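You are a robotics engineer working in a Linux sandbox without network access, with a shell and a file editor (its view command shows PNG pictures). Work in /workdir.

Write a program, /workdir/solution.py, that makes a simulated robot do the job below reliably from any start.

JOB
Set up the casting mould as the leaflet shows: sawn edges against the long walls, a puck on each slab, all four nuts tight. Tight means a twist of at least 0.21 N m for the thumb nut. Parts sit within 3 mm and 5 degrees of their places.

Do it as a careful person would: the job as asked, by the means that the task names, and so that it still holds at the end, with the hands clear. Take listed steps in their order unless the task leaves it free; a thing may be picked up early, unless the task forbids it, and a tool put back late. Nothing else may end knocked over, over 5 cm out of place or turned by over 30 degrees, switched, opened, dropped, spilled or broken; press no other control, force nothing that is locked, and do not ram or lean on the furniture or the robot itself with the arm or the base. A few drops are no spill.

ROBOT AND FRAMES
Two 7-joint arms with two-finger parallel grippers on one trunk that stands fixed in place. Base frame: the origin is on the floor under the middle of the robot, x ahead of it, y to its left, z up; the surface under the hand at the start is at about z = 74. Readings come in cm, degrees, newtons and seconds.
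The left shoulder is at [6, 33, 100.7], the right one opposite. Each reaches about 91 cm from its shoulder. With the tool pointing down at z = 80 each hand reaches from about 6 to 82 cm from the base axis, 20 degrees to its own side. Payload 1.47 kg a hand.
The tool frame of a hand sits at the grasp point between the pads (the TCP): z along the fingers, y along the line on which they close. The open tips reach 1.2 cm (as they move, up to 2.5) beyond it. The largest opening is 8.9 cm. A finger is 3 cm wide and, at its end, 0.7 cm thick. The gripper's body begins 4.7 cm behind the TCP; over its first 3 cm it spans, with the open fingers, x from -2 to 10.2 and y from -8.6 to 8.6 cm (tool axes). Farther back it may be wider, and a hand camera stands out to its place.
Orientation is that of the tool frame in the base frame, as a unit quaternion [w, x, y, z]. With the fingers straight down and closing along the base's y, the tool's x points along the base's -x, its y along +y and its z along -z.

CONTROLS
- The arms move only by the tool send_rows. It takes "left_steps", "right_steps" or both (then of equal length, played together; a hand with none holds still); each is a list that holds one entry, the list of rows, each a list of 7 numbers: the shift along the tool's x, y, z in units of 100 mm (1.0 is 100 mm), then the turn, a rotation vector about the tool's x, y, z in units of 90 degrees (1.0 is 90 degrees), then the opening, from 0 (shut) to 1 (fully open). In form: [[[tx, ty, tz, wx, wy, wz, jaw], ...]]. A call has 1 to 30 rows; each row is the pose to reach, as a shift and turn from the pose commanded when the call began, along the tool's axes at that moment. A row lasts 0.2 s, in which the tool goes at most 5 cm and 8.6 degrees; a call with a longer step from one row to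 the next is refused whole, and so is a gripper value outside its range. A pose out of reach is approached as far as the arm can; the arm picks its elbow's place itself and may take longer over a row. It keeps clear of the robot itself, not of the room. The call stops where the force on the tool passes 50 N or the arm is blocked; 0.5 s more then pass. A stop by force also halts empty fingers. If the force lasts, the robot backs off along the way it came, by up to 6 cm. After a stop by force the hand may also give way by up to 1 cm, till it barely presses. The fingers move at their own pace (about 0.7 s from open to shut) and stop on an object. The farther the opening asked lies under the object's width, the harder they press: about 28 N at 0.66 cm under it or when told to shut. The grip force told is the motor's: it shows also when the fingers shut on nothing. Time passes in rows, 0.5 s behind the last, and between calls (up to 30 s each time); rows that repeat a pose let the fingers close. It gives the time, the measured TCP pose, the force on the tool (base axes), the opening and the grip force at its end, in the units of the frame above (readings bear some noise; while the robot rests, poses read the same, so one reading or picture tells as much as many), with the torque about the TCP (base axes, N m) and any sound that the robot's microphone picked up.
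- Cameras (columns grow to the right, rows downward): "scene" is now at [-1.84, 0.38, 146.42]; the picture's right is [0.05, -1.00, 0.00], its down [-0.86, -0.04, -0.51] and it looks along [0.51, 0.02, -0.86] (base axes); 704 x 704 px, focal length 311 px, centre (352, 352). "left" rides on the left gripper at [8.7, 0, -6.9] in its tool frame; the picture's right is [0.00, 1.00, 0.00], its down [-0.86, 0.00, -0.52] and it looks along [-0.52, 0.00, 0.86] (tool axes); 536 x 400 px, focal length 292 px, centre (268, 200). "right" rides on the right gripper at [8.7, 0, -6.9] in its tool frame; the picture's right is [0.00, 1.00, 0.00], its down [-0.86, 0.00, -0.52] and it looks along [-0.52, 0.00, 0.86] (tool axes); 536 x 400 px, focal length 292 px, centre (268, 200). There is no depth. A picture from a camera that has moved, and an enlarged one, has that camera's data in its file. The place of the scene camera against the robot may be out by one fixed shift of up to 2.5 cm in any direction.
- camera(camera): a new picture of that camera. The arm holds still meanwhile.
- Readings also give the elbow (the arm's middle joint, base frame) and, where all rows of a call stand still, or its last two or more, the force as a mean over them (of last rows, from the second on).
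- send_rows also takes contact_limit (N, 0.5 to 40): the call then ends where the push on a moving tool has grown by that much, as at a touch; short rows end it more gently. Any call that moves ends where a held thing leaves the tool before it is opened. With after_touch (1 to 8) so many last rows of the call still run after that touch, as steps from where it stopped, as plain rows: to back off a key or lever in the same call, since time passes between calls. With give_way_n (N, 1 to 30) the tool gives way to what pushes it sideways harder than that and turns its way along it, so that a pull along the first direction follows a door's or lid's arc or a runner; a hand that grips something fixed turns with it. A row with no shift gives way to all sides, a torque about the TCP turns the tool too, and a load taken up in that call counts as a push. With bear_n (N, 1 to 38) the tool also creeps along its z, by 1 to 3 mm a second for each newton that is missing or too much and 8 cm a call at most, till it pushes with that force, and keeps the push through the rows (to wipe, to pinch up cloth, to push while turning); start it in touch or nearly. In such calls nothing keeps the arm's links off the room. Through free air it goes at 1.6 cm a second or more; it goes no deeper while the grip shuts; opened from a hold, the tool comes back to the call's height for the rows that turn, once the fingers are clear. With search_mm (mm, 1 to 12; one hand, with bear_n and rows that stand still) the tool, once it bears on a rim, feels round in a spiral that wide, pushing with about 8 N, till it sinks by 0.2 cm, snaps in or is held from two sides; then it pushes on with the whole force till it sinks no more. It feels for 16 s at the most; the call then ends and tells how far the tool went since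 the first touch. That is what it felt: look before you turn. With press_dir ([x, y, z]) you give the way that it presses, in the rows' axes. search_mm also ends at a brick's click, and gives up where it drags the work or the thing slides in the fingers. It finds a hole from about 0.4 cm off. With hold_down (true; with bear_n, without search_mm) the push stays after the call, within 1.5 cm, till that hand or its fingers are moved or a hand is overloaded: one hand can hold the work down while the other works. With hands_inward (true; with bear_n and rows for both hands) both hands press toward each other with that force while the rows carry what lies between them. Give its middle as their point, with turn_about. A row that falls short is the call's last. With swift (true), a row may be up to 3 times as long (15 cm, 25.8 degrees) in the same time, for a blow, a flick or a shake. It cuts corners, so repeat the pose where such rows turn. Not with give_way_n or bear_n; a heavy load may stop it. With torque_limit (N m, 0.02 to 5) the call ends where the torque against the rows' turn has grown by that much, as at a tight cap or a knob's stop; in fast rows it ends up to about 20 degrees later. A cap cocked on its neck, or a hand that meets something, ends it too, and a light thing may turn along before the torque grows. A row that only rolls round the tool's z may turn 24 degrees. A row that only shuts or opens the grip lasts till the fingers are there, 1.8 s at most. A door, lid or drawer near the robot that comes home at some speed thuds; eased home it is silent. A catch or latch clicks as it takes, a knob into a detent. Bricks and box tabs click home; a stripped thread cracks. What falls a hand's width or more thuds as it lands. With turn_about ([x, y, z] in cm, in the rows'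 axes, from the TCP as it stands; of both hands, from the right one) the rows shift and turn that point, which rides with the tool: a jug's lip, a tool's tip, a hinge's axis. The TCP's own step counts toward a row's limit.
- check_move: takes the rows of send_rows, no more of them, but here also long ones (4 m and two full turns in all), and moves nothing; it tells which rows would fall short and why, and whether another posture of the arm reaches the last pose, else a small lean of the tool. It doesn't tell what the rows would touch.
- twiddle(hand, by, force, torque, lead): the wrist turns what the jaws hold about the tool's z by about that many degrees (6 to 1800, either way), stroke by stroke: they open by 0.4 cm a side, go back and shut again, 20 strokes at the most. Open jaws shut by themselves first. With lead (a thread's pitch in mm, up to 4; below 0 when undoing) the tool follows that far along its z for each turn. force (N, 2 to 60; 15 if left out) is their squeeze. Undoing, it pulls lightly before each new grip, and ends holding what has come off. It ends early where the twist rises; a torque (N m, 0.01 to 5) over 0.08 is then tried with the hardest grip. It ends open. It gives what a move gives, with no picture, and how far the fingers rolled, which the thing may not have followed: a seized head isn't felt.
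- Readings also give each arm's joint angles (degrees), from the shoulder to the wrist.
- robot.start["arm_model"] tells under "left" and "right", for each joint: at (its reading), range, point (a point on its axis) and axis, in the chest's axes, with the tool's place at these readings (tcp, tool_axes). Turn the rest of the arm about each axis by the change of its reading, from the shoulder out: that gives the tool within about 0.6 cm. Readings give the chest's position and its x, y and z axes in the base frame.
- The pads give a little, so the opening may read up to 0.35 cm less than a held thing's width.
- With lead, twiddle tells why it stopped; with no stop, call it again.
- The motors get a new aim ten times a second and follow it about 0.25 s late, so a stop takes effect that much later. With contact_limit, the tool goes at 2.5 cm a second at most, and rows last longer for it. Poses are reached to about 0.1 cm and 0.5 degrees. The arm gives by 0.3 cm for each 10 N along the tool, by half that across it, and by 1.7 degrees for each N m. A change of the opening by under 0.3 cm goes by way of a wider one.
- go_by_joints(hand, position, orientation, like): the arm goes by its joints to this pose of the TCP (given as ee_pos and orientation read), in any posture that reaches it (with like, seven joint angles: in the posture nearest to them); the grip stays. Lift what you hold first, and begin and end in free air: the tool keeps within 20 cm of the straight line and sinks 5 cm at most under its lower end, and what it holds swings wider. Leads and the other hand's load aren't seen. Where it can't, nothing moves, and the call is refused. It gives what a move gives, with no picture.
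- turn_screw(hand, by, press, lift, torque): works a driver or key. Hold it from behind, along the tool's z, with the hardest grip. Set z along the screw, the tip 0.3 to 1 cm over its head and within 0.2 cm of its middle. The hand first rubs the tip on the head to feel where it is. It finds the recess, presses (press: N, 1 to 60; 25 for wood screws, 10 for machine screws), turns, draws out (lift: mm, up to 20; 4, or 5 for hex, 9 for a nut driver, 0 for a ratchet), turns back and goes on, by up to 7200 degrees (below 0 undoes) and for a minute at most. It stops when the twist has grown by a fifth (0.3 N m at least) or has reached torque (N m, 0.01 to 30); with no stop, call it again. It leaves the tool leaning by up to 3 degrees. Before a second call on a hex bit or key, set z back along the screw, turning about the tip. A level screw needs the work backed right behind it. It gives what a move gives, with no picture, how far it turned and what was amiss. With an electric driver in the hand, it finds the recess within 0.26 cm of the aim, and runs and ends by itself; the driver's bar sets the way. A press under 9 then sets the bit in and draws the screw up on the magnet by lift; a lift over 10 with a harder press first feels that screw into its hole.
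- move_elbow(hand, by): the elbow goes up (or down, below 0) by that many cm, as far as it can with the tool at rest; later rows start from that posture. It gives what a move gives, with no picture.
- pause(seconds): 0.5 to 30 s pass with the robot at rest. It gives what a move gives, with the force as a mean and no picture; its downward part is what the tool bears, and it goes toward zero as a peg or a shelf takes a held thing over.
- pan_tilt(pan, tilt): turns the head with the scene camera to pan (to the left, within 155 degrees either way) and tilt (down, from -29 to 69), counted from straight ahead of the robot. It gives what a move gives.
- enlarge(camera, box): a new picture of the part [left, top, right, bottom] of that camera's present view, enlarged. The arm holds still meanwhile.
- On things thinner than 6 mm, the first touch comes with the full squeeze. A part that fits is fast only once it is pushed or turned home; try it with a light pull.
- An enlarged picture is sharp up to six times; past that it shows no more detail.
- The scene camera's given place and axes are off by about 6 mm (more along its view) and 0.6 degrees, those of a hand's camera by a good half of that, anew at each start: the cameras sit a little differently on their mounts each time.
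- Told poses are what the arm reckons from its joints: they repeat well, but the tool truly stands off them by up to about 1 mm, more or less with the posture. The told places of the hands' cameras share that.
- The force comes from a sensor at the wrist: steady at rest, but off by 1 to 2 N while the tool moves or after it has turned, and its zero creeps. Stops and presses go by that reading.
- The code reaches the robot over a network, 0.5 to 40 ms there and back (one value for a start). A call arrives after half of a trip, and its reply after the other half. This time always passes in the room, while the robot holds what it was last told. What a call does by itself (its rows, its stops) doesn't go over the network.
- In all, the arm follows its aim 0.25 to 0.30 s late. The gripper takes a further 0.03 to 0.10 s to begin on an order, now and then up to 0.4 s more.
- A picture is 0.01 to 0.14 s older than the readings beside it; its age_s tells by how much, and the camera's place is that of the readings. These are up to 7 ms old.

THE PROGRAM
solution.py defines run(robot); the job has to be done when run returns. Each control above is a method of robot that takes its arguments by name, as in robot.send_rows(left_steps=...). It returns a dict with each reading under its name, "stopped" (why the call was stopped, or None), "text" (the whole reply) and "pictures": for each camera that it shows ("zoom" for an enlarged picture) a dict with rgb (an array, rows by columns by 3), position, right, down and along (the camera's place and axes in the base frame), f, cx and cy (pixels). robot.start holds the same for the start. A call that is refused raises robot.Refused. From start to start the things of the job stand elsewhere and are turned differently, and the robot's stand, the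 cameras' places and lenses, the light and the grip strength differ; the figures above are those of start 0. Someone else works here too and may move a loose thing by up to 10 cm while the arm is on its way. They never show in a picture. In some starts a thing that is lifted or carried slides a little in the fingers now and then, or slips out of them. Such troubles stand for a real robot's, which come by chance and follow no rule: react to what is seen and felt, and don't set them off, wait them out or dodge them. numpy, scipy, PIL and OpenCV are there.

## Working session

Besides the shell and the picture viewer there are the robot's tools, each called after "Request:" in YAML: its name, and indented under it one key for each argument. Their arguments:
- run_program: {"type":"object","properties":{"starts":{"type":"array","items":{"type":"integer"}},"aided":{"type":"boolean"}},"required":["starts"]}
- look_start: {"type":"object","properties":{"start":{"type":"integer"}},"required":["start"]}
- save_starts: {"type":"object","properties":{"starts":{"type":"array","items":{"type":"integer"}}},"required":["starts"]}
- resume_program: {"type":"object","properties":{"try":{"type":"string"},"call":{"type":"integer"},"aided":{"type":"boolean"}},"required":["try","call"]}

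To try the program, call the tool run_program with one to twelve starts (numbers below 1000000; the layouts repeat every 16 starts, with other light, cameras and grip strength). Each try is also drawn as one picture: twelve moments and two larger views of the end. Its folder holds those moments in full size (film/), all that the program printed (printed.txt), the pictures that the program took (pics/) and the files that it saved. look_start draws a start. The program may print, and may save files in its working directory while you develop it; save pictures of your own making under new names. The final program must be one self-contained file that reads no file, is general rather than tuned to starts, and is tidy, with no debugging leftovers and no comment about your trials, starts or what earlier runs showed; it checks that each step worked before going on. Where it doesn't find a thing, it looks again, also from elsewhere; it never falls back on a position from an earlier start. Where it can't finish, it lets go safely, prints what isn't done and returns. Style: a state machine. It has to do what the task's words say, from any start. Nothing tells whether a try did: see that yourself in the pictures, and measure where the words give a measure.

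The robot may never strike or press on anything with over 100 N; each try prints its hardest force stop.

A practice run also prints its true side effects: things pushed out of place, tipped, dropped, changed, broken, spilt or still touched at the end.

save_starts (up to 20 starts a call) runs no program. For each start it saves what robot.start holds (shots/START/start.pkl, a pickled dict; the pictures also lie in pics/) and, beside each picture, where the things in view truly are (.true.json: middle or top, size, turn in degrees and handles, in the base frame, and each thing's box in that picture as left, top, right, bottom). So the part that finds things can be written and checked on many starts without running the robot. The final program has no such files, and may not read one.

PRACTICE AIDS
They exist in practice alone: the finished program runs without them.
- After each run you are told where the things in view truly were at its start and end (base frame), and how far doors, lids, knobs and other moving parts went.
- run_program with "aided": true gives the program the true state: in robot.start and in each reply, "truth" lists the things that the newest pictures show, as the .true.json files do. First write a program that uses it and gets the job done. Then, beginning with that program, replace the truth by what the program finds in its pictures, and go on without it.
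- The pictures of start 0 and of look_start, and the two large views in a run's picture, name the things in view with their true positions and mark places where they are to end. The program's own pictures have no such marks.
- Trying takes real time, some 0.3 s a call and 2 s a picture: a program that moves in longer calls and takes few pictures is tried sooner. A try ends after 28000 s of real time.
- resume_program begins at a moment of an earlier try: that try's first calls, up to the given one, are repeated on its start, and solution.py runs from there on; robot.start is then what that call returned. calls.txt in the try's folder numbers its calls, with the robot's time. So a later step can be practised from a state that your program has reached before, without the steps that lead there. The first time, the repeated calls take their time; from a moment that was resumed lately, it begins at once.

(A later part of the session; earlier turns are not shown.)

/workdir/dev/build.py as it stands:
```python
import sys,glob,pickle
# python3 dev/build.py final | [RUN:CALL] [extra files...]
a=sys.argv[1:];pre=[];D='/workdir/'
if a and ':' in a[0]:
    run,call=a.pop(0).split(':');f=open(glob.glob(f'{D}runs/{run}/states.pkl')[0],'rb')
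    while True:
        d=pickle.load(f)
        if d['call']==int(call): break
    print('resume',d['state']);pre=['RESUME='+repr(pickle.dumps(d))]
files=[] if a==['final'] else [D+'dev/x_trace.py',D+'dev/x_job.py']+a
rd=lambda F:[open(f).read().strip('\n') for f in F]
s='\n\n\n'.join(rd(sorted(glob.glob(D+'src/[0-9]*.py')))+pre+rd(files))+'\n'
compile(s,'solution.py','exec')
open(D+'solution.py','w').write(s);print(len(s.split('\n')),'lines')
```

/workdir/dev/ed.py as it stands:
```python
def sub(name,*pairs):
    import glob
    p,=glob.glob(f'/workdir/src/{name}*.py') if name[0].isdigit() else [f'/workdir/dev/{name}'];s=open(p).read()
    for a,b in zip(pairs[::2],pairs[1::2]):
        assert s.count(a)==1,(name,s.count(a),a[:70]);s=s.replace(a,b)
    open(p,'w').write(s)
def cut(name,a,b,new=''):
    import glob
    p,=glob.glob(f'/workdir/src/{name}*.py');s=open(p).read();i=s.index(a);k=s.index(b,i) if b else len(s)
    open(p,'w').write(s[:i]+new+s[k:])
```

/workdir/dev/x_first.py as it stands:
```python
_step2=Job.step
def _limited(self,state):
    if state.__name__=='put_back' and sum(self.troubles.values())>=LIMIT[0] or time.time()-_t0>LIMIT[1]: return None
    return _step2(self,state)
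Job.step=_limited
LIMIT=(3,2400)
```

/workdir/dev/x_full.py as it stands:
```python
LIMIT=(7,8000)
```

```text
truly, at the start (base frame, cm): long mould wall middle [70.5, 47.5, 77.1], turned 180.0 degrees; long mould wall middle [70.5, 41.8, 77.1], turned 180.0 degrees; short mould wall middle [78.5, -28.8, 77.1], turned -90.0 degrees; short mould wall middle [57.7, -40.0, 74.5], turned -108.0 degrees; red live-edge slab middle [63.0, -14.2, 76.3], turned 0.0 degrees; hold-down puck middle [55.0, 10.1, 76.2], turned -17.0 degrees; yellow live-edge slab middle [60.3, -24.6, 76.3], turned -162.0 degrees; hold-down puck middle [56.0, 3.0, 76.2], turned -75.0 degrees; yellow live-edge slab middle [78.0, -14.2, 76.3], turned 0.0 degrees; hold-down puck middle [60.7, -3.2, 76.2], turned -102.0 degrees; red live-edge slab middle [78.0, -21.7, 76.3], turned 0.0 degrees; hold-down puck middle [54.2, -10.9, 76.2], turned -7.0 degrees; clamp bar middle [76.0, 35.5, 77.0], turned -90.0 degrees; clamp bar middle [76.0, 29.5, 77.0], turned -90.0 degrees; thumb nut middle [62.2, 31.6, 76.5], turned 156.0 degrees; thumb nut middle [56.0, 29.9, 76.5], turned 6.0 degrees
truly, at the end (base frame, cm): long mould wall middle [70.5, 47.5, 77.1], turned 180.0 degrees; long mould wall middle [70.5, 41.8, 77.1], turned 180.0 degrees; short mould wall middle [78.5, -28.8, 77.1], turned -90.0 degrees; short mould wall middle [57.7, -40.0, 74.5], turned -108.0 degrees; red live-edge slab middle [63.0, -14.2, 76.3], turned 0.0 degrees; hold-down puck middle [55.0, 10.1, 76.2], turned -17.0 degrees; yellow live-edge slab middle [60.3, -24.6, 76.3], turned -162.0 degrees; hold-down puck middle [56.0, 3.0, 76.2], turned -75.0 degrees; yellow live-edge slab middle [78.0, -14.2, 76.3], turned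 0.0 degrees; hold-down puck middle [60.7, -3.2, 76.2], turned -102.0 degrees; red live-edge slab middle [78.0, -21.7, 76.3], turned 0.0 degrees; hold-down puck middle [54.2, -10.9, 76.2], turned -7.0 degrees; clamp bar middle [76.0, 35.5, 77.0], turned -90.0 degrees; clamp bar middle [76.0, 29.5, 77.0], turned -90.0 degrees; thumb nut middle [62.2, 31.6, 76.5], turned 156.0 degrees; thumb nut middle [56.0, 29.9, 76.5], turned 6.0 degrees
Traceback (most recent call last):
  File "solution.py", line 2971, in run
    Job(robot).run()
    ~~~~~~~~~~~~~~^^
  File "solution.py", line 2773, in run
    state = self.step(state)
  File "solution.py", line 3049, in _limited
    return _step2(self,state)
  File "solution.py", line 3023, in _stepped
    r=_step(self,state)
  File "solution.py", line 2777, in step
    return state()
  File "solution.py", line 2787, in begin
    self.rig.park(arm, self.bench.obstacles())
    ~~~~~~~~~~~~~^^^^^^^^^^^^^^^^^^^^^^^^^^^^^
  File "solution.py", line 1461, in park
    self.travel(arm, arm.rest, obstacles)
    ~~~~~~~~~~~^^^^^^^^^^^^^^^^^^^^^^^^^^
  File "solution.py", line 1452, in travel
    if not self.swing(arm, posture, obstacles):
           ~~~~~~~~~~^^^^^^^^^^^^^^^^^^^^^^^^^
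  File "solution.py", line 1470, in swing
    self.call("go_by_joints", hand=arm.name, position=poses[-1][:3, 3].tolist(), orientation=[w, *xyz],
    ~~~~~~~~~^^^^^^^^^^^^^^^^^^^^^^^^^^^^^^^^^^^^^^^^^^^^^^^^^^^^^^^^^^^^^^^^^^^^^^^^^^^^^^^^^^^^^^^^^^
  File "solution.py", line 2993, in _traced
    note('  >',a.name[0],control if not st else f'{len(st[0])}r',opts or '','p',a.T[:3,3],'z',a.T[:3,2],'f',a.force,'t',a.torque,'gap',a.gap,a.squeeze,'q',a.joints.round().astype(int),*extra)
                                                                                                                                             ^^^^^^^^^
AttributeError: 'Arm' object has no attribute 'squeeze'

start 92: the program crashed; ended at 3 s after 1 calls; force stops 0; side effects: none; picture: runs/024_start92/film.png
truly, at the start (base frame, cm): long mould wall middle [66.5, 35.0, 77.1], turned -14.0 degrees; long mould wall middle [60.5, 26.8, 77.1], turned 180.0 degrees; short mould wall middle [68.5, -43.8, 77.1], turned -90.0 degrees; short mould wall middle [63.4, -53.2, 76.8], turned -168.0 degrees; short mould wall middle [53.9, -53.9, 76.7], turned 29.0 degrees; red live-edge slab middle [53.0, -29.2, 76.3], turned 0.0 degrees; hold-down puck middle [42.6, -1.5, 74.8], turned 8.0 degrees; yellow live-edge slab middle [53.0, -36.7, 76.3], turned 0.0 degrees; hold-down puck middle [49.2, -7.1, 76.2], turned -130.0 degrees; yellow live-edge slab middle [68.0, -29.2, 76.3], turned 0.0 degrees; hold-down puck middle [52.3, -15.5, 76.2], turned -92.0 degrees; red live-edge slab middle [75.4, -37.2, 76.3], turned -168.0 degrees; hold-down puck middle [41.7, -28.7, 75.2], turned 107.0 degrees; clamp bar middle [66.0, 20.5, 77.0], turned -90.0 degrees; clamp bar middle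 [66.0, 14.5, 77.0], turned -90.0 degrees; thumb nut middle [51.6, 17.9, 76.5], turned 89.0 degrees
truly, at the end (base frame, cm): long mould wall middle [66.5, 35.0, 77.1], turned -14.0 degrees; long mould wall middle [60.5, 26.8, 77.1], turned 180.0 degrees; short mould wall middle [68.5, -43.8, 77.1], turned -90.0 degrees; short mould wall middle [63.4, -53.2, 76.8], turned -168.0 degrees; short mould wall middle [53.9, -53.9, 76.7], turned 29.0 degrees; red live-edge slab middle [53.0, -29.2, 76.3], turned 0.0 degrees; hold-down puck middle [42.6, -1.5, 74.8], turned 8.0 degrees; yellow live-edge slab middle [53.0, -36.7, 76.3], turned 0.0 degrees; hold-down puck middle [49.2, -7.1, 76.2], turned -130.0 degrees; yellow live-edge slab middle [68.0, -29.2, 76.3], turned 0.0 degrees; hold-down puck middle [52.3, -15.5, 76.2], turned -92.0 degrees; red live-edge slab middle [75.4, -37.2, 76.3], turned -168.0 degrees; hold-down puck middle [41.7, -28.7, 75.2], turned 107.0 degrees; clamp bar middle [66.0, 20.5, 77.0], turned -90.0 degrees; clamp bar middle [66.0, 14.5, 77.0], turned -90.0 degrees; thumb nut middle [51.6, 17.9, 76.5], turned 89.0 degrees
Traceback (most recent call last):
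  File "solution.py", line 2971, in run
    Job(robot).run()
    ~~~~~~~~~~~~~~^^
  File "solution.py", line 2773, in run
    state = self.step(state)
  File "solution.py", line 3049, in _limited
    return _step2(self,state)
  File "solution.py", line 3023, in _stepped
    r=_step(self,state)
  File "solution.py", line 2777, in step
    return state()
  File "solution.py", line 2787, in begin
    self.rig.park(arm, self.bench.obstacles())
    ~~~~~~~~~~~~~^^^^^^^^^^^^^^^^^^^^^^^^^^^^^
  File "solution.py", line 1461, in park
    self.travel(arm, arm.rest, obstacles)
    ~~~~~~~~~~~^^^^^^^^^^^^^^^^^^^^^^^^^^
  File "solution.py", line 1452, in travel
    if not self.swing(arm, posture, obstacles):
           ~~~~~~~~~~^^^^^^^^^^^^^^^^^^^^^^^^^
  File "solution.py", line 1470, in swing
    self.call("go_by_joints", hand=arm.name, position=poses[-1][:3, 3].tolist(), orientation=[w, *xyz],
    ~~~~~~~~~^^^^^^^^^^^^^^^^^^^^^^^^^^^^^^^^^^^^^^^^^^^^^^^^^^^^^^^^^^^^^^^^^^^^^^^^^^^^^^^^^^^^^^^^^^
  File "solution.py", line 2993, in _traced
    note('  >',a.name[0],control if not st else f'{len(st[0])}r',opts or '','p',a.T[:3,3],'z',a.T[:3,2],'f',a.force,'t',a.torque,'gap',a.gap,a.squeeze,'q',a.joints.round().astype(int),*extra)
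                                                                                                                                             ^^^^^^^^^
AttributeError: 'Arm' object has no attribute 'squeeze'

start 93: the program crashed; ended at 5 s after 1 calls; force stops 0; side effects: none; picture: runs/024_start93/film.png
truly, at the start (base frame, cm): long mould wall middle [60.5, 52.5, 77.1], turned -180.0 degrees; long mould wall middle [60.5, 46.8, 77.1], turned -180.0 degrees; short mould wall middle [68.5, -23.8, 77.1], turned -90.0 degrees; short mould wall middle [60.9, -35.7, 76.4], turned -47.0 degrees; short mould wall middle [52.5, -26.0, 77.1], turned -90.0 degrees; red live-edge slab middle [53.0, -9.2, 76.3], turned 0.0 degrees; hold-down puck middle [44.4, 13.6, 76.2], turned 104.0 degrees; yellow live-edge slab middle [53.0, -16.7, 76.3], turned 0.0 degrees; hold-down puck middle [44.2, 7.4, 76.2], turned -129.0 degrees; yellow live-edge slab middle [71.7, -8.5, 76.3], turned 18.0 degrees; hold-down puck middle [53.9, 3.5, 76.2], turned -90.0 degrees; red live-edge slab middle [68.0, -16.7, 76.3], turned 0.0 degrees; hold-down puck middle [41.3, -6.6, 75.2], turned 100.0 degrees; clamp bar middle [66.0, 40.5, 77.0], turned -90.0 degrees; clamp bar middle [66.0, 34.5, 77.0], turned -90.0 degrees; thumb nut middle [42.6, 36.7, 75.3], turned 8.0 degrees
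truly, at the end (base frame, cm): long mould wall middle [60.5, 52.5, 77.1], turned -180.0 degrees; long mould wall middle [60.5, 46.8, 77.1], turned -180.0 degrees; short mould wall middle [68.5, -23.8, 77.1], turned -90.0 degrees; short mould wall middle [60.9, -35.7, 76.4], turned -47.0 degrees; short mould wall middle [52.5, -26.0, 77.1], turned -90.0 degrees; red live-edge slab middle [53.0, -9.2, 76.3], turned 0.0 degrees; hold-down puck middle [44.4, 13.6, 76.2], turned 104.0 degrees; yellow live-edge slab middle [53.0, -16.7, 76.3], turned 0.0 degrees; hold-down puck middle [44.2, 7.4, 76.2], turned -129.0 degrees; yellow live-edge slab middle [71.7, -8.5, 76.3], turned 18.0 degrees; hold-down puck middle [53.9, 3.5, 76.2], turned -90.0 degrees; red live-edge slab middle [68.0, -16.7, 76.3], turned 0.0 degrees; hold-down puck middle [41.3, -6.6, 75.2], turned 100.0 degrees; clamp bar middle [66.0, 40.5, 77.0], turned -90.0 degrees; clamp bar middle [66.0, 34.5, 77.0], turned -90.0 degrees; thumb nut middle [42.6, 36.7, 75.3], turned 8.0 degrees
Traceback (most recent call last):
  File "solution.py", line 2971, in run
    Job(robot).run()
    ~~~~~~~~~~~~~~^^
  File "solution.py", line 2773, in run
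    state = self.step(state)
  File "solution.py", line 3049, in _limited
    return _step2(self,state)
  File "solution.py", line 3023, in _stepped
    r=_step(self,state)
  File "solution.py", line 2777, in step
    return state()
  File "solution.py", line 2787, in begin
    self.rig.park(arm, self.bench.obstacles())
    ~~~~~~~~~~~~~^^^^^^^^^^^^^^^^^^^^^^^^^^^^^
  File "solution.py", line 1461, in park
    self.travel(arm, arm.rest, obstacles)
    ~~~~~~~~~~~^^^^^^^^^^^^^^^^^^^^^^^^^^
  File "solution.py", line 1452, in travel
    if not self.swing(arm, posture, obstacles):
           ~~~~~~~~~~^^^^^^^^^^^^^^^^^^^^^^^^^
  File "solution.py", line 1470, in swing
    self.call("go_by_joints", hand=arm.name, position=poses[-1][:3, 3].tolist(), orientation=[w, *xyz],
    ~~~~~~~~~^^^^^^^^^^^^^^^^^^^^^^^^^^^^^^^^^^^^^^^^^^^^^^^^^^^^^^^^^^^^^^^^^^^^^^^^^^^^^^^^^^^^^^^^^^
  File "solution.py", line 2993, in _traced
    note('  >',a.name[0],control if not st else f'{len(st[0])}r',opts or '','p',a.T[:3,3],'z',a.T[:3,2],'f',a.force,'t',a.torque,'gap',a.gap,a.squeeze,'q',a.joints.round().astype(int),*extra)
                                                                                                                                             ^^^^^^^^^
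AttributeError: 'Arm' object has no attribute 'squeeze'

start 94: the program crashed; ended at 3 s after 1 calls; force stops 0; side effects: none; picture: runs/024_start94/film.png
truly, at the start (base frame, cm): long mould wall middle [60.5, 37.5, 77.1], turned -180.0 degrees; long mould wall middle [62.2, 30.2, 77.1], turned -1.0 degrees; short mould wall middle [68.5, -38.8, 77.1], turned -90.0 degrees; short mould wall middle [61.4, -50.4, 75.3], turned 90.0 degrees; short mould wall middle [52.5, -41.0, 77.1], turned -90.0 degrees; red live-edge slab middle [53.0, -24.2, 76.3], turned 0.0 degrees; hold-down puck middle [45.1, 4.8, 76.2], turned 86.0 degrees; yellow live-edge slab middle [50.1, -32.2, 76.3], turned 153.0 degrees; hold-down puck middle [41.3, -1.1, 74.8], turned 141.0 degrees; yellow live-edge slab middle [69.8, -24.0, 76.3], turned -3.0 degrees; hold-down puck middle [53.4, -13.4, 76.2], turned 46.0 degrees; red live-edge slab middle [66.9, -32.8, 76.3], turned -6.0 degrees; hold-down puck middle [46.6, -19.1, 76.2], turned 9.0 degrees; clamp bar middle [66.0, 25.5, 77.0], turned -90.0 degrees; clamp bar middle [66.0, 19.5, 77.0], turned -90.0 degrees; thumb nut middle [53.4, 25.4, 76.5], turned 76.0 degrees
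truly, at the end (base frame, cm): long mould wall middle [60.5, 37.5, 77.1], turned -180.0 degrees; long mould wall middle [62.2, 30.2, 77.1], turned -1.0 degrees; short mould wall middle [68.5, -38.8, 77.1], turned -90.0 degrees; short mould wall middle [61.4, -50.4, 75.3], turned 90.0 degrees; short mould wall middle [52.5, -41.0, 77.1], turned -90.0 degrees; red live-edge slab middle [53.0, -24.2, 76.3], turned 0.0 degrees; hold-down puck middle [45.1, 4.8, 76.2], turned 86.0 degrees; yellow live-edge slab middle [50.1, -32.2, 76.3], turned 153.0 degrees; hold-down puck middle [41.3, -1.1, 74.8], turned 141.0 degrees; yellow live-edge slab middle [69.8, -24.0, 76.3], turned -3.0 degrees; hold-down puck middle [53.4, -13.4, 76.2], turned 46.0 degrees; red live-edge slab middle [66.9, -32.8, 76.3], turned -6.0 degrees; hold-down puck middle [46.6, -19.1, 76.2], turned 9.0 degrees; clamp bar middle [66.0, 25.5, 77.0], turned -90.0 degrees; clamp bar middle [66.0, 19.5, 77.0], turned -90.0 degrees; thumb nut middle [53.4, 25.4, 76.5], turned 76.0 degrees
Traceback (most recent call last):
  File "solution.py", line 2971, in run
    Job(robot).run()
    ~~~~~~~~~~~~~~^^
  File "solution.py", line 2773, in run
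    state = self.step(state)
  File "solution.py", line 3049, in _limited
    return _step2(self,state)
  File "solution.py", line 3023, in _stepped
    r=_step(self,state)
  File "solution.py", line 2777, in step
    return state()
  File "solution.py", line 2787, in begin
    self.rig.park(arm, self.bench.obstacles())
    ~~~~~~~~~~~~~^^^^^^^^^^^^^^^^^^^^^^^^^^^^^
  File "solution.py", line 1461, in park
    self.travel(arm, arm.rest, obstacles)
    ~~~~~~~~~~~^^^^^^^^^^^^^^^^^^^^^^^^^^
  File "solution.py", line 1452, in travel
    if not self.swing(arm, posture, obstacles):
           ~~~~~~~~~~^^^^^^^^^^^^^^^^^^^^^^^^^
  File "solution.py", line 1470, in swing
    self.call("go_by_joints", hand=arm.name, position=poses[-1][:3, 3].tolist(), orientation=[w, *xyz],
    ~~~~~~~~~^^^^^^^^^^^^^^^^^^^^^^^^^^^^^^^^^^^^^^^^^^^^^^^^^^^^^^^^^^^^^^^^^^^^^^^^^^^^^^^^^^^^^^^^^^
  File "solution.py", line 2993, in _traced
    note('  >',a.name[0],control if not st else f'{len(st[0])}r',opts or '','p',a.T[:3,3],'z',a.T[:3,2],'f',a.force,'t',a.torque,'gap',a.gap,a.squeeze,'q',a.joints.round().astype(int),*extra)
                                                                                                                                             ^^^^^^^^^
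AttributeError: 'Arm' object has no attribute 'squeeze'

start 95: the program crashed; ended at 3 s after 1 calls; force stops 0; side effects: none; picture: runs/024_start95/film.png
truly, at the start (base frame, cm): long mould wall middle [70.5, 37.5, 77.1], turned -180.0 degrees; long mould wall middle [70.5, 31.8, 77.1], turned -180.0 degrees; short mould wall middle [78.5, -38.8, 77.1], turned -90.0 degrees; short mould wall middle [78.5, -51.1, 76.4], turned 133.0 degrees; short mould wall middle [56.3, -49.4, 74.5], turned 63.0 degrees; red live-edge slab middle [63.0, -24.2, 76.3], turned 0.0 degrees; hold-down puck middle [51.3, -1.0, 74.8], turned 66.0 degrees; yellow live-edge slab middle [63.0, -31.7, 76.3], turned 0.0 degrees; hold-down puck middle [57.4, -10.7, 76.2], turned -124.0 degrees; yellow live-edge slab middle [78.0, -24.2, 76.3], turned 0.0 degrees; hold-down puck middle [52.8, -12.7, 74.8], turned -143.0 degrees; red live-edge slab middle [78.0, -31.7, 76.3], turned 0.0 degrees; hold-down puck middle [63.1, -15.9, 76.2], turned 107.0 degrees; clamp bar middle [76.0, 25.5, 77.0], turned -90.0 degrees; clamp bar middle [76.0, 19.5, 77.0], turned -90.0 degrees; thumb nut middle [52.3, 27.6, 75.3], turned 105.0 degrees
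truly, at the end (base frame, cm): long mould wall middle [70.5, 37.5, 77.1], turned -180.0 degrees; long mould wall middle [70.5, 31.8, 77.1], turned -180.0 degrees; short mould wall middle [78.5, -38.8, 77.1], turned -90.0 degrees; short mould wall middle [78.5, -51.1, 76.4], turned 133.0 degrees; short mould wall middle [56.3, -49.4, 74.5], turned 63.0 degrees; red live-edge slab middle [63.0, -24.2, 76.3], turned 0.0 degrees; hold-down puck middle [51.3, -1.0, 74.8], turned 66.0 degrees; yellow live-edge slab middle [63.0, -31.7, 76.3], turned 0.0 degrees; hold-down puck middle [57.4, -10.7, 76.2], turned -124.0 degrees; yellow live-edge slab middle [78.0, -24.2, 76.3], turned 0.0 degrees; hold-down puck middle [52.8, -12.7, 74.8], turned -143.0 degrees; red live-edge slab middle [78.0, -31.7, 76.3], turned 0.0 degrees; hold-down puck middle [63.1, -15.9, 76.2], turned 107.0 degrees; clamp bar middle [76.0, 25.5, 77.0], turned -90.0 degrees; clamp bar middle [76.0, 19.5, 77.0], turned -90.0 degrees; thumb nut middle [52.3, 27.6, 75.3], turned 105.0 degrees
Traceback (most recent call last):
  File "solution.py", line 2971, in run
    Job(robot).run()
    ~~~~~~~~~~~~~~^^
  File "solution.py", line 2773, in run
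    state = self.step(state)
  File "solution.py", line 3049, in _limited
    return _step2(self,state)
  File "solution.py", line 3023, in _stepped
    r=_step(self,state)
  File "solution.py", line 2777, in step
    return state()
  File "solution.py", line 2787, in begin
    self.rig.park(arm, self.bench.obstacles())
    ~~~~~~~~~~~~~^^^^^^^^^^^^^^^^^^^^^^^^^^^^^
  File "solution.py", line 1461, in park
    self.travel(arm, arm.rest, obstacles)
    ~~~~~~~~~~~^^^^^^^^^^^^^^^^^^^^^^^^^^
  File "solution.py", line 1452, in travel
    if not self.swing(arm, posture, obstacles):
           ~~~~~~~~~~^^^^^^^^^^^^^^^^^^^^^^^^^
  File "solution.py", line 1470, in swing
    self.call("go_by_joints", hand=arm.name, position=poses[-1][:3, 3].tolist(), orientation=[w, *xyz],
    ~~~~~~~~~^^^^^^^^^^^^^^^^^^^^^^^^^^^^^^^^^^^^^^^^^^^^^^^^^^^^^^^^^^^^^^^^^^^^^^^^^^^^^^^^^^^^^^^^^^
  File "solution.py", line 2993, in _traced
    note('  >',a.name[0],control if not st else f'{len(st[0])}r',opts or '','p',a.T[:3,3],'z',a.T[:3,2],'f',a.force,'t',a.torque,'gap',a.gap,a.squeeze,'q',a.joints.round().astype(int),*extra)
                                                                                                                                             ^^^^^^^^^
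AttributeError: 'Arm' object has no attribute 'squeeze'

start 96: the program crashed; ended at 3 s after 1 calls; force stops 0; side effects: none; picture: runs/024_start96/film.png
truly, at the start (base frame, cm): long mould wall middle [41.1, 44.8, 76.7], turned 142.0 degrees; long mould wall middle [45.5, 31.8, 77.1], turned -180.0 degrees; short mould wall middle [53.5, -38.8, 77.1], turned -90.0 degrees; short mould wall middle [58.9, -49.7, 76.6], turned 159.0 degrees; short mould wall middle [41.9, -49.3, 74.5], turned 99.0 degrees; red live-edge slab middle [38.0, -24.2, 76.3], turned 0.0 degrees; hold-down puck middle [29.1, -1.9, 76.2], turned -152.0 degrees; yellow live-edge slab middle [36.9, -34.3, 76.3], turned 6.0 degrees; hold-down puck middle [27.1, -6.6, 74.8], turned 43.0 degrees; yellow live-edge slab middle [53.0, -24.2, 76.3], turned 0.0 degrees; hold-down puck middle [27.7, -12.9, 74.8], turned -134.0 degrees; red live-edge slab middle [50.6, -32.7, 76.3], turned 12.0 degrees; hold-down puck middle [33.4, -14.6, 76.2], turned 94.0 degrees; clamp bar middle [42.9, 14.9, 76.0], turned -89.0 degrees; clamp bar middle [46.6, 20.0, 77.0], turned 92.0 degrees; thumb nut middle [39.3, 24.9, 76.5], turned 174.0 degrees
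truly, at the end (base frame, cm): long mould wall middle [41.1, 44.8, 76.7], turned 142.0 degrees; long mould wall middle [45.5, 31.8, 77.1], turned -180.0 degrees; short mould wall middle [53.5, -38.8, 77.1], turned -90.0 degrees; short mould wall middle [58.9, -49.7, 76.6], turned 159.0 degrees; short mould wall middle [41.9, -49.3, 74.5], turned 99.0 degrees; red live-edge slab middle [38.0, -24.2, 76.3], turned 0.0 degrees; hold-down puck middle [29.1, -1.9, 76.2], turned -152.0 degrees; yellow live-edge slab middle [36.9, -34.3, 76.3], turned 6.0 degrees; hold-down puck middle [27.1, -6.6, 74.8], turned 43.0 degrees; yellow live-edge slab middle [53.0, -24.2, 76.3], turned 0.0 degrees; hold-down puck middle [27.7, -12.9, 74.8], turned -134.0 degrees; red live-edge slab middle [50.6, -32.7, 76.3], turned 12.0 degrees; hold-down puck middle [33.4, -14.6, 76.2], turned 94.0 degrees; clamp bar middle [42.9, 14.9, 76.0], turned -89.0 degrees; clamp bar middle [46.6, 20.0, 77.0], turned 92.0 degrees; thumb nut middle [39.3, 24.9, 76.5], turned 174.0 degrees
Traceback (most recent call last):
  File "solution.py", line 2971, in run
    Job(robot).run()
    ~~~~~~~~~~~~~~^^
  File "solution.py", line 2773, in run
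    state = self.step(state)
  File "solution.py", line 3049, in _limited
    return _step2(self,state)
  File "solution.py", line 3023, in _stepped
    r=_step(self,state)
  File "solution.py", line 2777, in step
    return state()
  File "solution.py", line 2787, in begin
    self.rig.park(arm, self.bench.obstacles())
    ~~~~~~~~~~~~~^^^^^^^^^^^^^^^^^^^^^^^^^^^^^
  File "solution.py", line 1461, in park
    self.travel(arm, arm.rest, obstacles)
    ~~~~~~~~~~~^^^^^^^^^^^^^^^^^^^^^^^^^^
  File "solution.py", line 1452, in travel
    if not self.swing(arm, posture, obstacles):
           ~~~~~~~~~~^^^^^^^^^^^^^^^^^^^^^^^^^
  File "solution.py", line 1470, in swing
    self.call("go_by_joints", hand=arm.name, position=poses[-1][:3, 3].tolist(), orientation=[w, *xyz],
    ~~~~~~~~~^^^^^^^^^^^^^^^^^^^^^^^^^^^^^^^^^^^^^^^^^^^^^^^^^^^^^^^^^^^^^^^^^^^^^^^^^^^^^^^^^^^^^^^^^^
  File "solution.py", line 2993, in _traced
    note('  >',a.name[0],control if not st else f'{len(st[0])}r',opts or '','p',a.T[:3,3],'z',a.T[:3,2],'f',a.force,'t',a.torque,'gap',a.gap,a.squeeze,'q',a.joints.round().astype(int),*extra)
                                                                                                                                             ^^^^^^^^^
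AttributeError: 'Arm' object has no attribute 'squeeze'

start 97: the program crashed; ended at 5 s after 1 calls; force stops 0; side effects: none; picture: runs/024_start97/film.png
truly, at the start (base frame, cm): long mould wall middle [70.5, 47.5, 77.1], turned 180.0 degrees; long mould wall middle [70.5, 41.8, 77.1], turned 180.0 degrees; short mould wall middle [78.5, -28.8, 77.1], turned -90.0 degrees; short mould wall middle [69.6, -40.3, 75.7], turned -98.0 degrees; short mould wall middle [58.1, -33.6, 77.1], turned 80.0 degrees; red live-edge slab middle [63.0, -14.2, 76.3], turned 0.0 degrees; hold-down puck middle [63.2, 11.5, 76.2], turned -86.0 degrees; yellow live-edge slab middle [56.3, -24.6, 76.3], turned 162.0 degrees; hold-down puck middle [55.3, 4.1, 76.2], turned -73.0 degrees; yellow live-edge slab middle [78.0, -14.2, 76.3], turned 0.0 degrees; hold-down puck middle [62.0, -1.1, 76.2], turned -7.0 degrees; red live-edge slab middle [78.0, -21.7, 76.3], turned 0.0 degrees; hold-down puck middle [62.2, -7.3, 76.2], turned -118.0 degrees; clamp bar middle [76.0, 35.5, 77.0], turned -90.0 degrees; clamp bar middle [71.0, 25.7, 76.5], turned -85.0 degrees; thumb nut middle [62.8, 36.6, 76.5], turned -68.0 degrees
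truly, at the end (base frame, cm): long mould wall middle [70.5, 47.5, 77.1], turned 180.0 degrees; long mould wall middle [70.5, 41.8, 77.1], turned 180.0 degrees; short mould wall middle [78.5, -28.8, 77.1], turned -90.0 degrees; short mould wall middle [69.6, -40.3, 75.7], turned -98.0 degrees; short mould wall middle [58.1, -33.6, 77.1], turned 80.0 degrees; red live-edge slab middle [63.0, -14.2, 76.3], turned 0.0 degrees; hold-down puck middle [63.2, 11.5, 76.2], turned -86.0 degrees; yellow live-edge slab middle [56.3, -24.6, 76.3], turned 162.0 degrees; hold-down puck middle [55.3, 4.1, 76.2], turned -73.0 degrees; yellow live-edge slab middle [78.0, -14.2, 76.3], turned 0.0 degrees; hold-down puck middle [62.0, -1.1, 76.2], turned -7.0 degrees; red live-edge slab middle [78.0, -21.7, 76.3], turned 0.0 degrees; hold-down puck middle [62.2, -7.3, 76.2], turned -118.0 degrees; clamp bar middle [76.0, 35.5, 77.0], turned -90.0 degrees; clamp bar middle [71.0, 25.7, 76.5], turned -85.0 degrees; thumb nut middle [62.8, 36.6, 76.5], turned -68.0 degrees
Traceback (most recent call last):
  File "solution.py", line 2971, in run
    Job(robot).run()
    ~~~~~~~~~~~~~~^^
  File "solution.py", line 2773, in run
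    state = self.step(state)
  File "solution.py", line 3049, in _limited
    return _step2(self,state)
  File "solution.py", line 3023, in _stepped
    r=_step(self,state)
  File "solution.py", line 2777, in step
    return state()
  File "solution.py", line 2787, in begin
    self.rig.park(arm, self.bench.obstacles())
    ~~~~~~~~~~~~~^^^^^^^^^^^^^^^^^^^^^^^^^^^^^
  File "solution.py", line 1461, in park
    self.travel(arm, arm.rest, obstacles)
    ~~~~~~~~~~~^^^^^^^^^^^^^^^^^^^^^^^^^^
  File "solution.py", line 1452, in travel
    if not self.swing(arm, posture, obstacles):
           ~~~~~~~~~~^^^^^^^^^^^^^^^^^^^^^^^^^
  File "solution.py", line 1470, in swing
    self.call("go_by_joints", hand=arm.name, position=poses[-1][:3, 3].tolist(), orientation=[w, *xyz],
    ~~~~~~~~~^^^^^^^^^^^^^^^^^^^^^^^^^^^^^^^^^^^^^^^^^^^^^^^^^^^^^^^^^^^^^^^^^^^^^^^^^^^^^^^^^^^^^^^^^^
  File "solution.py", line 2993, in _traced
    note('  >',a.name[0],control if not st else f'{len(st[0])}r',opts or '','p',a.T[:3,3],'z',a.T[:3,2],'f',a.force,'t',a.torque,'gap',a.gap,a.squeeze,'q',a.joints.round().astype(int),*extra)
                                                                                                                                             ^^^^^^^^^
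AttributeError: 'Arm' object has no attribute 'squeeze'

start 98: the program crashed; ended at 3 s after 1 calls; force stops 0; side effects: none; picture: runs/024_start98/film.png
truly, at the start (base frame, cm): long mould wall middle [61.0, 52.6, 76.7], turned -16.0 degrees; long mould wall middle [65.5, 41.8, 77.1], turned 180.0 degrees; short mould wall middle [73.5, -28.8, 77.1], turned -90.0 degrees; short mould wall middle [73.6, -38.4, 74.5], turned -88.0 degrees; short mould wall middle [56.2, -35.5, 77.1], turned -102.0 degrees; red live-edge slab middle [58.0, -14.2, 76.3], turned 0.0 degrees; hold-down puck middle [47.8, 8.7, 74.8], turned -52.0 degrees; yellow live-edge slab middle [58.0, -21.7, 76.3], turned 0.0 degrees; hold-down puck middle [57.6, 0.9, 76.2], turned -127.0 degrees; yellow live-edge slab middle [73.0, -14.2, 76.3], turned 0.0 degrees; hold-down puck middle [47.8, -2.4, 75.3], turned 11.0 degrees; red live-edge slab middle [73.0, -21.7, 76.3], turned 0.0 degrees; hold-down puck middle [50.8, -6.5, 76.2], turned 178.0 degrees; clamp bar middle [71.0, 35.5, 77.0], turned -90.0 degrees; clamp bar middle [71.0, 29.5, 77.0], turned -90.0 degrees; thumb nut middle [46.9, 32.6, 75.1], turned -80.0 degrees
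truly, at the end (base frame, cm): long mould wall middle [61.0, 52.6, 76.7], turned -16.0 degrees; long mould wall middle [65.5, 41.8, 77.1], turned 180.0 degrees; short mould wall middle [73.5, -28.8, 77.1], turned -90.0 degrees; short mould wall middle [73.6, -38.4, 74.5], turned -88.0 degrees; short mould wall middle [56.2, -35.5, 77.1], turned -102.0 degrees; red live-edge slab middle [58.0, -14.2, 76.3], turned 0.0 degrees; hold-down puck middle [47.8, 8.7, 74.8], turned -52.0 degrees; yellow live-edge slab middle [58.0, -21.7, 76.3], turned 0.0 degrees; hold-down puck middle [57.6, 0.9, 76.2], turned -127.0 degrees; yellow live-edge slab middle [73.0, -14.2, 76.3], turned 0.0 degrees; hold-down puck middle [47.8, -2.4, 75.3], turned 11.0 degrees; red live-edge slab middle [73.0, -21.7, 76.3], turned 0.0 degrees; hold-down puck middle [50.8, -6.5, 76.2], turned 178.0 degrees; clamp bar middle [71.0, 35.5, 77.0], turned -90.0 degrees; clamp bar middle [71.0, 29.5, 77.0], turned -90.0 degrees; thumb nut middle [46.9, 32.6, 75.1], turned -80.0 degrees
Traceback (most recent call last):
  File "solution.py", line 2971, in run
    Job(robot).run()
    ~~~~~~~~~~~~~~^^
  File "solution.py", line 2773, in run
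    state = self.step(state)
  File "solution.py", line 3049, in _limited
    return _step2(self,state)
  File "solution.py", line 3023, in _stepped
    r=_step(self,state)
  File "solution.py", line 2777, in step
    return state()
  File "solution.py", line 2787, in begin
    self.rig.park(arm, self.bench.obstacles())
    ~~~~~~~~~~~~~^^^^^^^^^^^^^^^^^^^^^^^^^^^^^
  File "solution.py", line 1461, in park
    self.travel(arm, arm.rest, obstacles)
    ~~~~~~~~~~~^^^^^^^^^^^^^^^^^^^^^^^^^^
  File "solution.py", line 1452, in travel
    if not self.swing(arm, posture, obstacles):
           ~~~~~~~~~~^^^^^^^^^^^^^^^^^^^^^^^^^
  File "solution.py", line 1470, in swing
    self.call("go_by_joints", hand=arm.name, position=poses[-1][:3, 3].tolist(), orientation=[w, *xyz],
    ~~~~~~~~~^^^^^^^^^^^^^^^^^^^^^^^^^^^^^^^^^^^^^^^^^^^^^^^^^^^^^^^^^^^^^^^^^^^^^^^^^^^^^^^^^^^^^^^^^^
  File "solution.py", line 2993, in _traced
    note('  >',a.name[0],control if not st else f'{len(st[0])}r',opts or '','p',a.T[:3,3],'z',a.T[:3,2],'f',a.force,'t',a.torque,'gap',a.gap,a.squeeze,'q',a.joints.round().astype(int),*extra)
                                                                                                                                             ^^^^^^^^^
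AttributeError: 'Arm' object has no attribute 'squeeze'

start 100: the program crashed; ended at 3 s after 1 calls; force stops 0; side effects: none; picture: runs/024_start100/film.png
truly, at the start (base frame, cm): long mould wall middle [61.7, 52.4, 76.8], turned -21.0 degrees; long mould wall middle [65.5, 41.8, 77.1], turned 180.0 degrees; short mould wall middle [67.4, -36.2, 77.1], turned 174.0 degrees; short mould wall middle [78.1, -41.8, 75.7], turned -129.0 degrees; short mould wall middle [56.0, -37.1, 77.0], turned 27.0 degrees; red live-edge slab middle [58.0, -14.2, 76.3], turned 0.0 degrees; hold-down puck middle [55.5, 6.1, 76.2], turned -8.0 degrees; yellow live-edge slab middle [56.6, -20.4, 76.3], turned 178.0 degrees; hold-down puck middle [55.4, 1.6, 76.2], turned -152.0 degrees; yellow live-edge slab middle [73.0, -14.2, 76.3], turned 0.0 degrees; hold-down puck middle [50.6, -1.3, 76.2], turned 42.0 degrees; red live-edge slab middle [78.9, -27.8, 76.3], turned -83.0 degrees; hold-down puck middle [55.5, -6.9, 76.2], turned -56.0 degrees; clamp bar middle [71.0, 35.5, 77.0], turned -90.0 degrees; clamp bar middle [69.5, 25.4, 76.5], turned -85.0 degrees; thumb nut middle [52.1, 31.8, 76.5], turned -60.0 degrees
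truly, at the end (base frame, cm): long mould wall middle [61.7, 52.4, 76.8], turned -21.0 degrees; long mould wall middle [65.5, 41.8, 77.1], turned 180.0 degrees; short mould wall middle [67.4, -36.2, 77.1], turned 174.0 degrees; short mould wall middle [78.1, -41.8, 75.7], turned -129.0 degrees; short mould wall middle [56.0, -37.1, 77.0], turned 27.0 degrees; red live-edge slab middle [58.0, -14.2, 76.3], turned 0.0 degrees; hold-down puck middle [55.5, 6.1, 76.2], turned -8.0 degrees; yellow live-edge slab middle [56.6, -20.4, 76.3], turned 178.0 degrees; hold-down puck middle [55.4, 1.6, 76.2], turned -152.0 degrees; yellow live-edge slab middle [73.0, -14.2, 76.3], turned 0.0 degrees; hold-down puck middle [50.6, -1.3, 76.2], turned 42.0 degrees; red live-edge slab middle [78.9, -27.8, 76.3], turned -83.0 degrees; hold-down puck middle [55.5, -6.9, 76.2], turned -56.0 degrees; clamp bar middle [71.0, 35.5, 77.0], turned -90.0 degrees; clamp bar middle [69.5, 25.4, 76.5], turned -85.0 degrees; thumb nut middle [52.1, 31.8, 76.5], turned -60.0 degrees
Traceback (most recent call last):
  File "solution.py", line 2971, in run
    Job(robot).run()
    ~~~~~~~~~~~~~~^^
  File "solution.py", line 2773, in run
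    state = self.step(state)
  File "solution.py", line 3049, in _limited
    return _step2(self,state)
  File "solution.py", line 3023, in _stepped
    r=_step(self,state)
  File "solution.py", line 2777, in step
    return state()
  File "solution.py", line 2787, in begin
    self.rig.park(arm, self.bench.obstacles())
    ~~~~~~~~~~~~~^^^^^^^^^^^^^^^^^^^^^^^^^^^^^
  File "solution.py", line 1461, in park
    self.travel(arm, arm.rest, obstacles)
    ~~~~~~~~~~~^^^^^^^^^^^^^^^^^^^^^^^^^^
  File "solution.py", line 1452, in travel
    if not self.swing(arm, posture, obstacles):
           ~~~~~~~~~~^^^^^^^^^^^^^^^^^^^^^^^^^
  File "solution.py", line 1470, in swing
    self.call("go_by_joints", hand=arm.name, position=poses[-1][:3, 3].tolist(), orientation=[w, *xyz],
    ~~~~~~~~~^^^^^^^^^^^^^^^^^^^^^^^^^^^^^^^^^^^^^^^^^^^^^^^^^^^^^^^^^^^^^^^^^^^^^^^^^^^^^^^^^^^^^^^^^^
  File "solution.py", line 2993, in _traced
    note('  >',a.name[0],control if not st else f'{len(st[0])}r',opts or '','p',a.T[:3,3],'z',a.T[:3,2],'f',a.force,'t',a.torque,'gap',a.gap,a.squeeze,'q',a.joints.round().astype(int),*extra)
                                                                                                                                             ^^^^^^^^^
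AttributeError: 'Arm' object has no attribute 'squeeze'
```

```bash
cd /workdir && f=$(grep -l "a.squeeze" dev/*.py | grep -v "e1.py"); echo $f; grep -n "def _traced" -A4 $f | cut -c1-160
```

```text
dev/x_trace.py
9:def _traced(self,control,**kw):
10-    _n[0]+=1
11-    try: r=_call(self,control,**kw)
12-    except Trouble as e: note('REFUSED',e);raise
13-    _n[1]=r.get('time_s',_n[1])
```

```bash
cd /workdir && sed -i "s/a\.squeeze/r.get(a.name+'_grip_force',0.0)/" dev/x_trace.py && python3 dev/build.py dev/x_first.py dev/x_full.py && grep -n "squeeze" solution.py; sed -n '2972,$p' solution.py | grep -c "posture_for"; rm -rf runs/024_*; df -h /workdir | tail -1
```

```text
3055 lines
0
/dev/vda        252G  6.4G   75G   8% /
```

Request:
run_program:
  starts: [101,102]

```text
start 101: the program ran to its end; ended at 2168 s after 1158 calls; force stops 0; side effects: none; picture: runs/025_start101/film.png
truly, at the start (base frame, cm): long mould wall middle [67.6, 45.1, 75.2], turned -175.0 degrees; long mould wall middle [67.5, 33.0, 77.1], turned 2.0 degrees; short mould wall middle [73.5, -38.8, 77.1], turned -90.0 degrees; short mould wall middle [60.3, -49.5, 75.4], turned 90.0 degrees; short mould wall middle [52.8, -44.7, 77.1], turned -164.0 degrees; red live-edge slab middle [58.0, -24.2, 76.3], turned 0.0 degrees; hold-down puck middle [58.3, 1.3, 76.2], turned -59.0 degrees; yellow live-edge slab middle [58.0, -31.7, 76.3], turned 0.0 degrees; hold-down puck middle [52.4, -1.0, 76.2], turned -146.0 degrees; yellow live-edge slab middle [73.0, -24.2, 76.3], turned 0.0 degrees; hold-down puck middle [51.9, -9.4, 76.2], turned -90.0 degrees; red live-edge slab middle [76.5, -32.4, 76.3], turned -8.0 degrees; hold-down puck middle [47.0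, -19.1, 74.8], turned -28.0 degrees; clamp bar middle [71.0, 25.5, 77.0], turned -90.0 degrees; clamp bar middle [71.0, 19.5, 77.0], turned -90.0 degrees; thumb nut middle [47.1, 29.7, 75.1], turned 110.0 degrees
truly, at the end (base frame, cm): long mould wall middle [63.2, -2.7, 78.8], turned -90.0 degrees; long mould wall middle [78.2, -2.9, 78.8], turned 89.0 degrees; short mould wall middle [70.7, -2.8, 78.8], turned -91.0 degrees; short mould wall middle [70.6, -15.4, 78.8], turned 89.0 degrees; short mould wall middle [70.7, 9.7, 78.8], turned -91.0 degrees; red live-edge slab middle [66.7, 3.6, 78.0], turned -91.0 degrees; hold-down puck middle [66.7, 3.4, 79.7], turned -60.0 degrees; yellow live-edge slab middle [66.6, -9.0, 78.0], turned -90.0 degrees; hold-down puck middle [74.9, 3.3, 79.7], turned 18.0 degrees; yellow live-edge slab middle [74.8, 3.4, 78.0], turned 89.0 degrees; red live-edge slab middle [74.7, -9.1, 78.0], turned 89.0 degrees; clamp bar middle [70.7, 3.4, 81.1], turned -91.0 degrees; clamp bar middle [70.6, -9.1, 81.1], turned -91.0 degrees; thumb nut middle [63.4, 3.5, 82.8], turned 112.0 degrees; thumb nut middle [78.1, -9.2, 82.8], turned -124.0 degrees; thumb nut middle [78.2, 3.3, 82.8], turned 143.0 degrees
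The mould is set up and all four nuts are tight.

start 102: the program ran to its end; ended at 2146 s after 1138 calls; force stops 0; side effects: none; picture: runs/025_start102/film.png
truly, at the start (base frame, cm): long mould wall middle [73.8, 50.3, 75.2], turned 175.0 degrees; long mould wall middle [70.5, 36.8, 77.1], turned -180.0 degrees; short mould wall middle [78.5, -33.8, 77.1], turned -90.0 degrees; short mould wall middle [81.2, -44.4, 74.5], turned 106.0 degrees; short mould wall middle [67.9, -43.9, 76.7], turned -180.0 degrees; red live-edge slab middle [67.9, -18.6, 76.3], turned 178.0 degrees; hold-down puck middle [59.9, 3.7, 76.2], turned -41.0 degrees; yellow live-edge slab middle [58.7, -31.5, 76.3], turned 175.0 degrees; hold-down puck middle [55.0, 1.9, 76.2], turned -150.0 degrees; yellow live-edge slab middle [82.1, -18.2, 76.3], turned -179.0 degrees; hold-down puck middle [55.5, -8.3, 76.2], turned 89.0 degrees; red live-edge slab middle [78.0, -26.7, 76.3], turned 0.0 degrees; hold-down puck middle [54.3, -12.3, 76.2], turned -101.0 degrees; clamp bar middle [76.0, 30.5, 77.0], turned -90.0 degrees; clamp bar middle [76.0, 24.5, 77.0], turned -90.0 degrees; thumb nut middle [52.1, 30.0, 75.3], turned 92.0 degrees
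truly, at the end (base frame, cm): long mould wall middle [68.4, 2.1, 78.8], turned 90.0 degrees; long mould wall middle [83.3, 2.0, 78.8], turned 90.0 degrees; short mould wall middle [75.8, 2.0, 78.8], turned -90.0 degrees; short mould wall middle [75.8, -10.5, 78.8], turned 90.0 degrees; short mould wall middle [75.9, 14.6, 78.8], turned -90.0 degrees; red live-edge slab middle [71.8, 8.2, 78.0], turned -90.0 degrees; hold-down puck middle [71.7, -4.1, 79.7], turned -161.0 degrees; yellow live-edge slab middle [79.8, 8.2, 78.0], turned 89.0 degrees; hold-down puck middle [80.0, 8.3, 79.7], turned -1.0 degrees; yellow live-edge slab middle [71.7, -4.3, 78.0], turned -90.0 degrees; hold-down puck middle [71.8, 8.3, 79.7], turned -136.0 degrees; red live-edge slab middle [79.8, -4.2, 78.0], turned 90.0 degrees; clamp bar middle [75.9, 8.3, 81.1], turned -90.0 degrees; clamp bar middle [75.7, -4.2, 81.1], turned -90.0 degrees; thumb nut middle [68.4, -4.1, 82.8], turned -64.0 degrees; thumb nut middle [68.5, 8.4, 82.8], turned -159.0 degrees
The mould is set up and all four nuts are tight.
```

```bash
cd /workdir && dev/sm 025_start102 0 230 | cut -c1-200; ls runs/025_start102/pics | grep png | awk -F_ '$1>100 && $1<215' | tr '\n' ' '; sed -n '/^def long_wall/,/^def /p' src/30_shapes.py | head -24
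```

```text
== 025_start102 [surv#7] m94w
#53 83s flwall l:-0/28>-90/28 s1 $1.4 97 93 [down] 94 94 [ands] m92w 89w m84w 98
#128 210s nlwall l:-5/15>A130/90 s-3 $1.3 r:A-65/15>90/15 s3 $0.9 96 94 [over] 81w 97 m91 94 m90 97
#167 305s lswall r:-90/41>0/50 s-3 $2.3 95 94 m95 91 m95 96
#187 343s mswall r:0/28>0/28 s-2 $0.8 94 94 m95 92 m87 94
#207 380s rswall r:9/28>A115/28 s-5 $2.7 l:A-25/90>0/40 s-4 $1.2 91 94 [over] 94w 93
103_left.png 104_right.png 150_left.png 151_right.png 159_left.png 164_left.png 171_left.png 172_right.png 186_right.png 196_right.png 201_right.png 205_right.png 208_right.png def long_wall():
    x, y, z = 14.5, 1.2, 1.7
    floor = y - GROOVE_DEPTH
    outline, sides, cuts = [(-x, y), (-x, -y), (x, -y), (x, y)], [1, 1, 1, 1], [x]
    for middle in (GROOVE_STEP, 0, -GROOVE_STEP):
        a, b = middle + GROOVE_WIDTH / 2, middle - GROOVE_WIDTH / 2
        outline += [(a, y), (a, floor), (b, floor), (b, y)]
        sides += [-1, -1, -1, 1]
        cuts += [a, b]
    ribs = [block(a, b, -y, y, -z, z) for a, b in np.reshape(cuts + [-x], (-1, 2))]
    shape = Shape("long wall", "blue", [block(-x, x, -y, floor, -z, z)] + ribs).same_when_flipped(Y)
    shape.prism(outline, -z, z, 2 * y, sides=sides).bevelled(0.03)
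    return shape.hole(STUD_Y, HOLE_RADIUS, -z, z).hole(-STUD_Y, HOLE_RADIUS, -z, z)


def grooves_of(wall):
```

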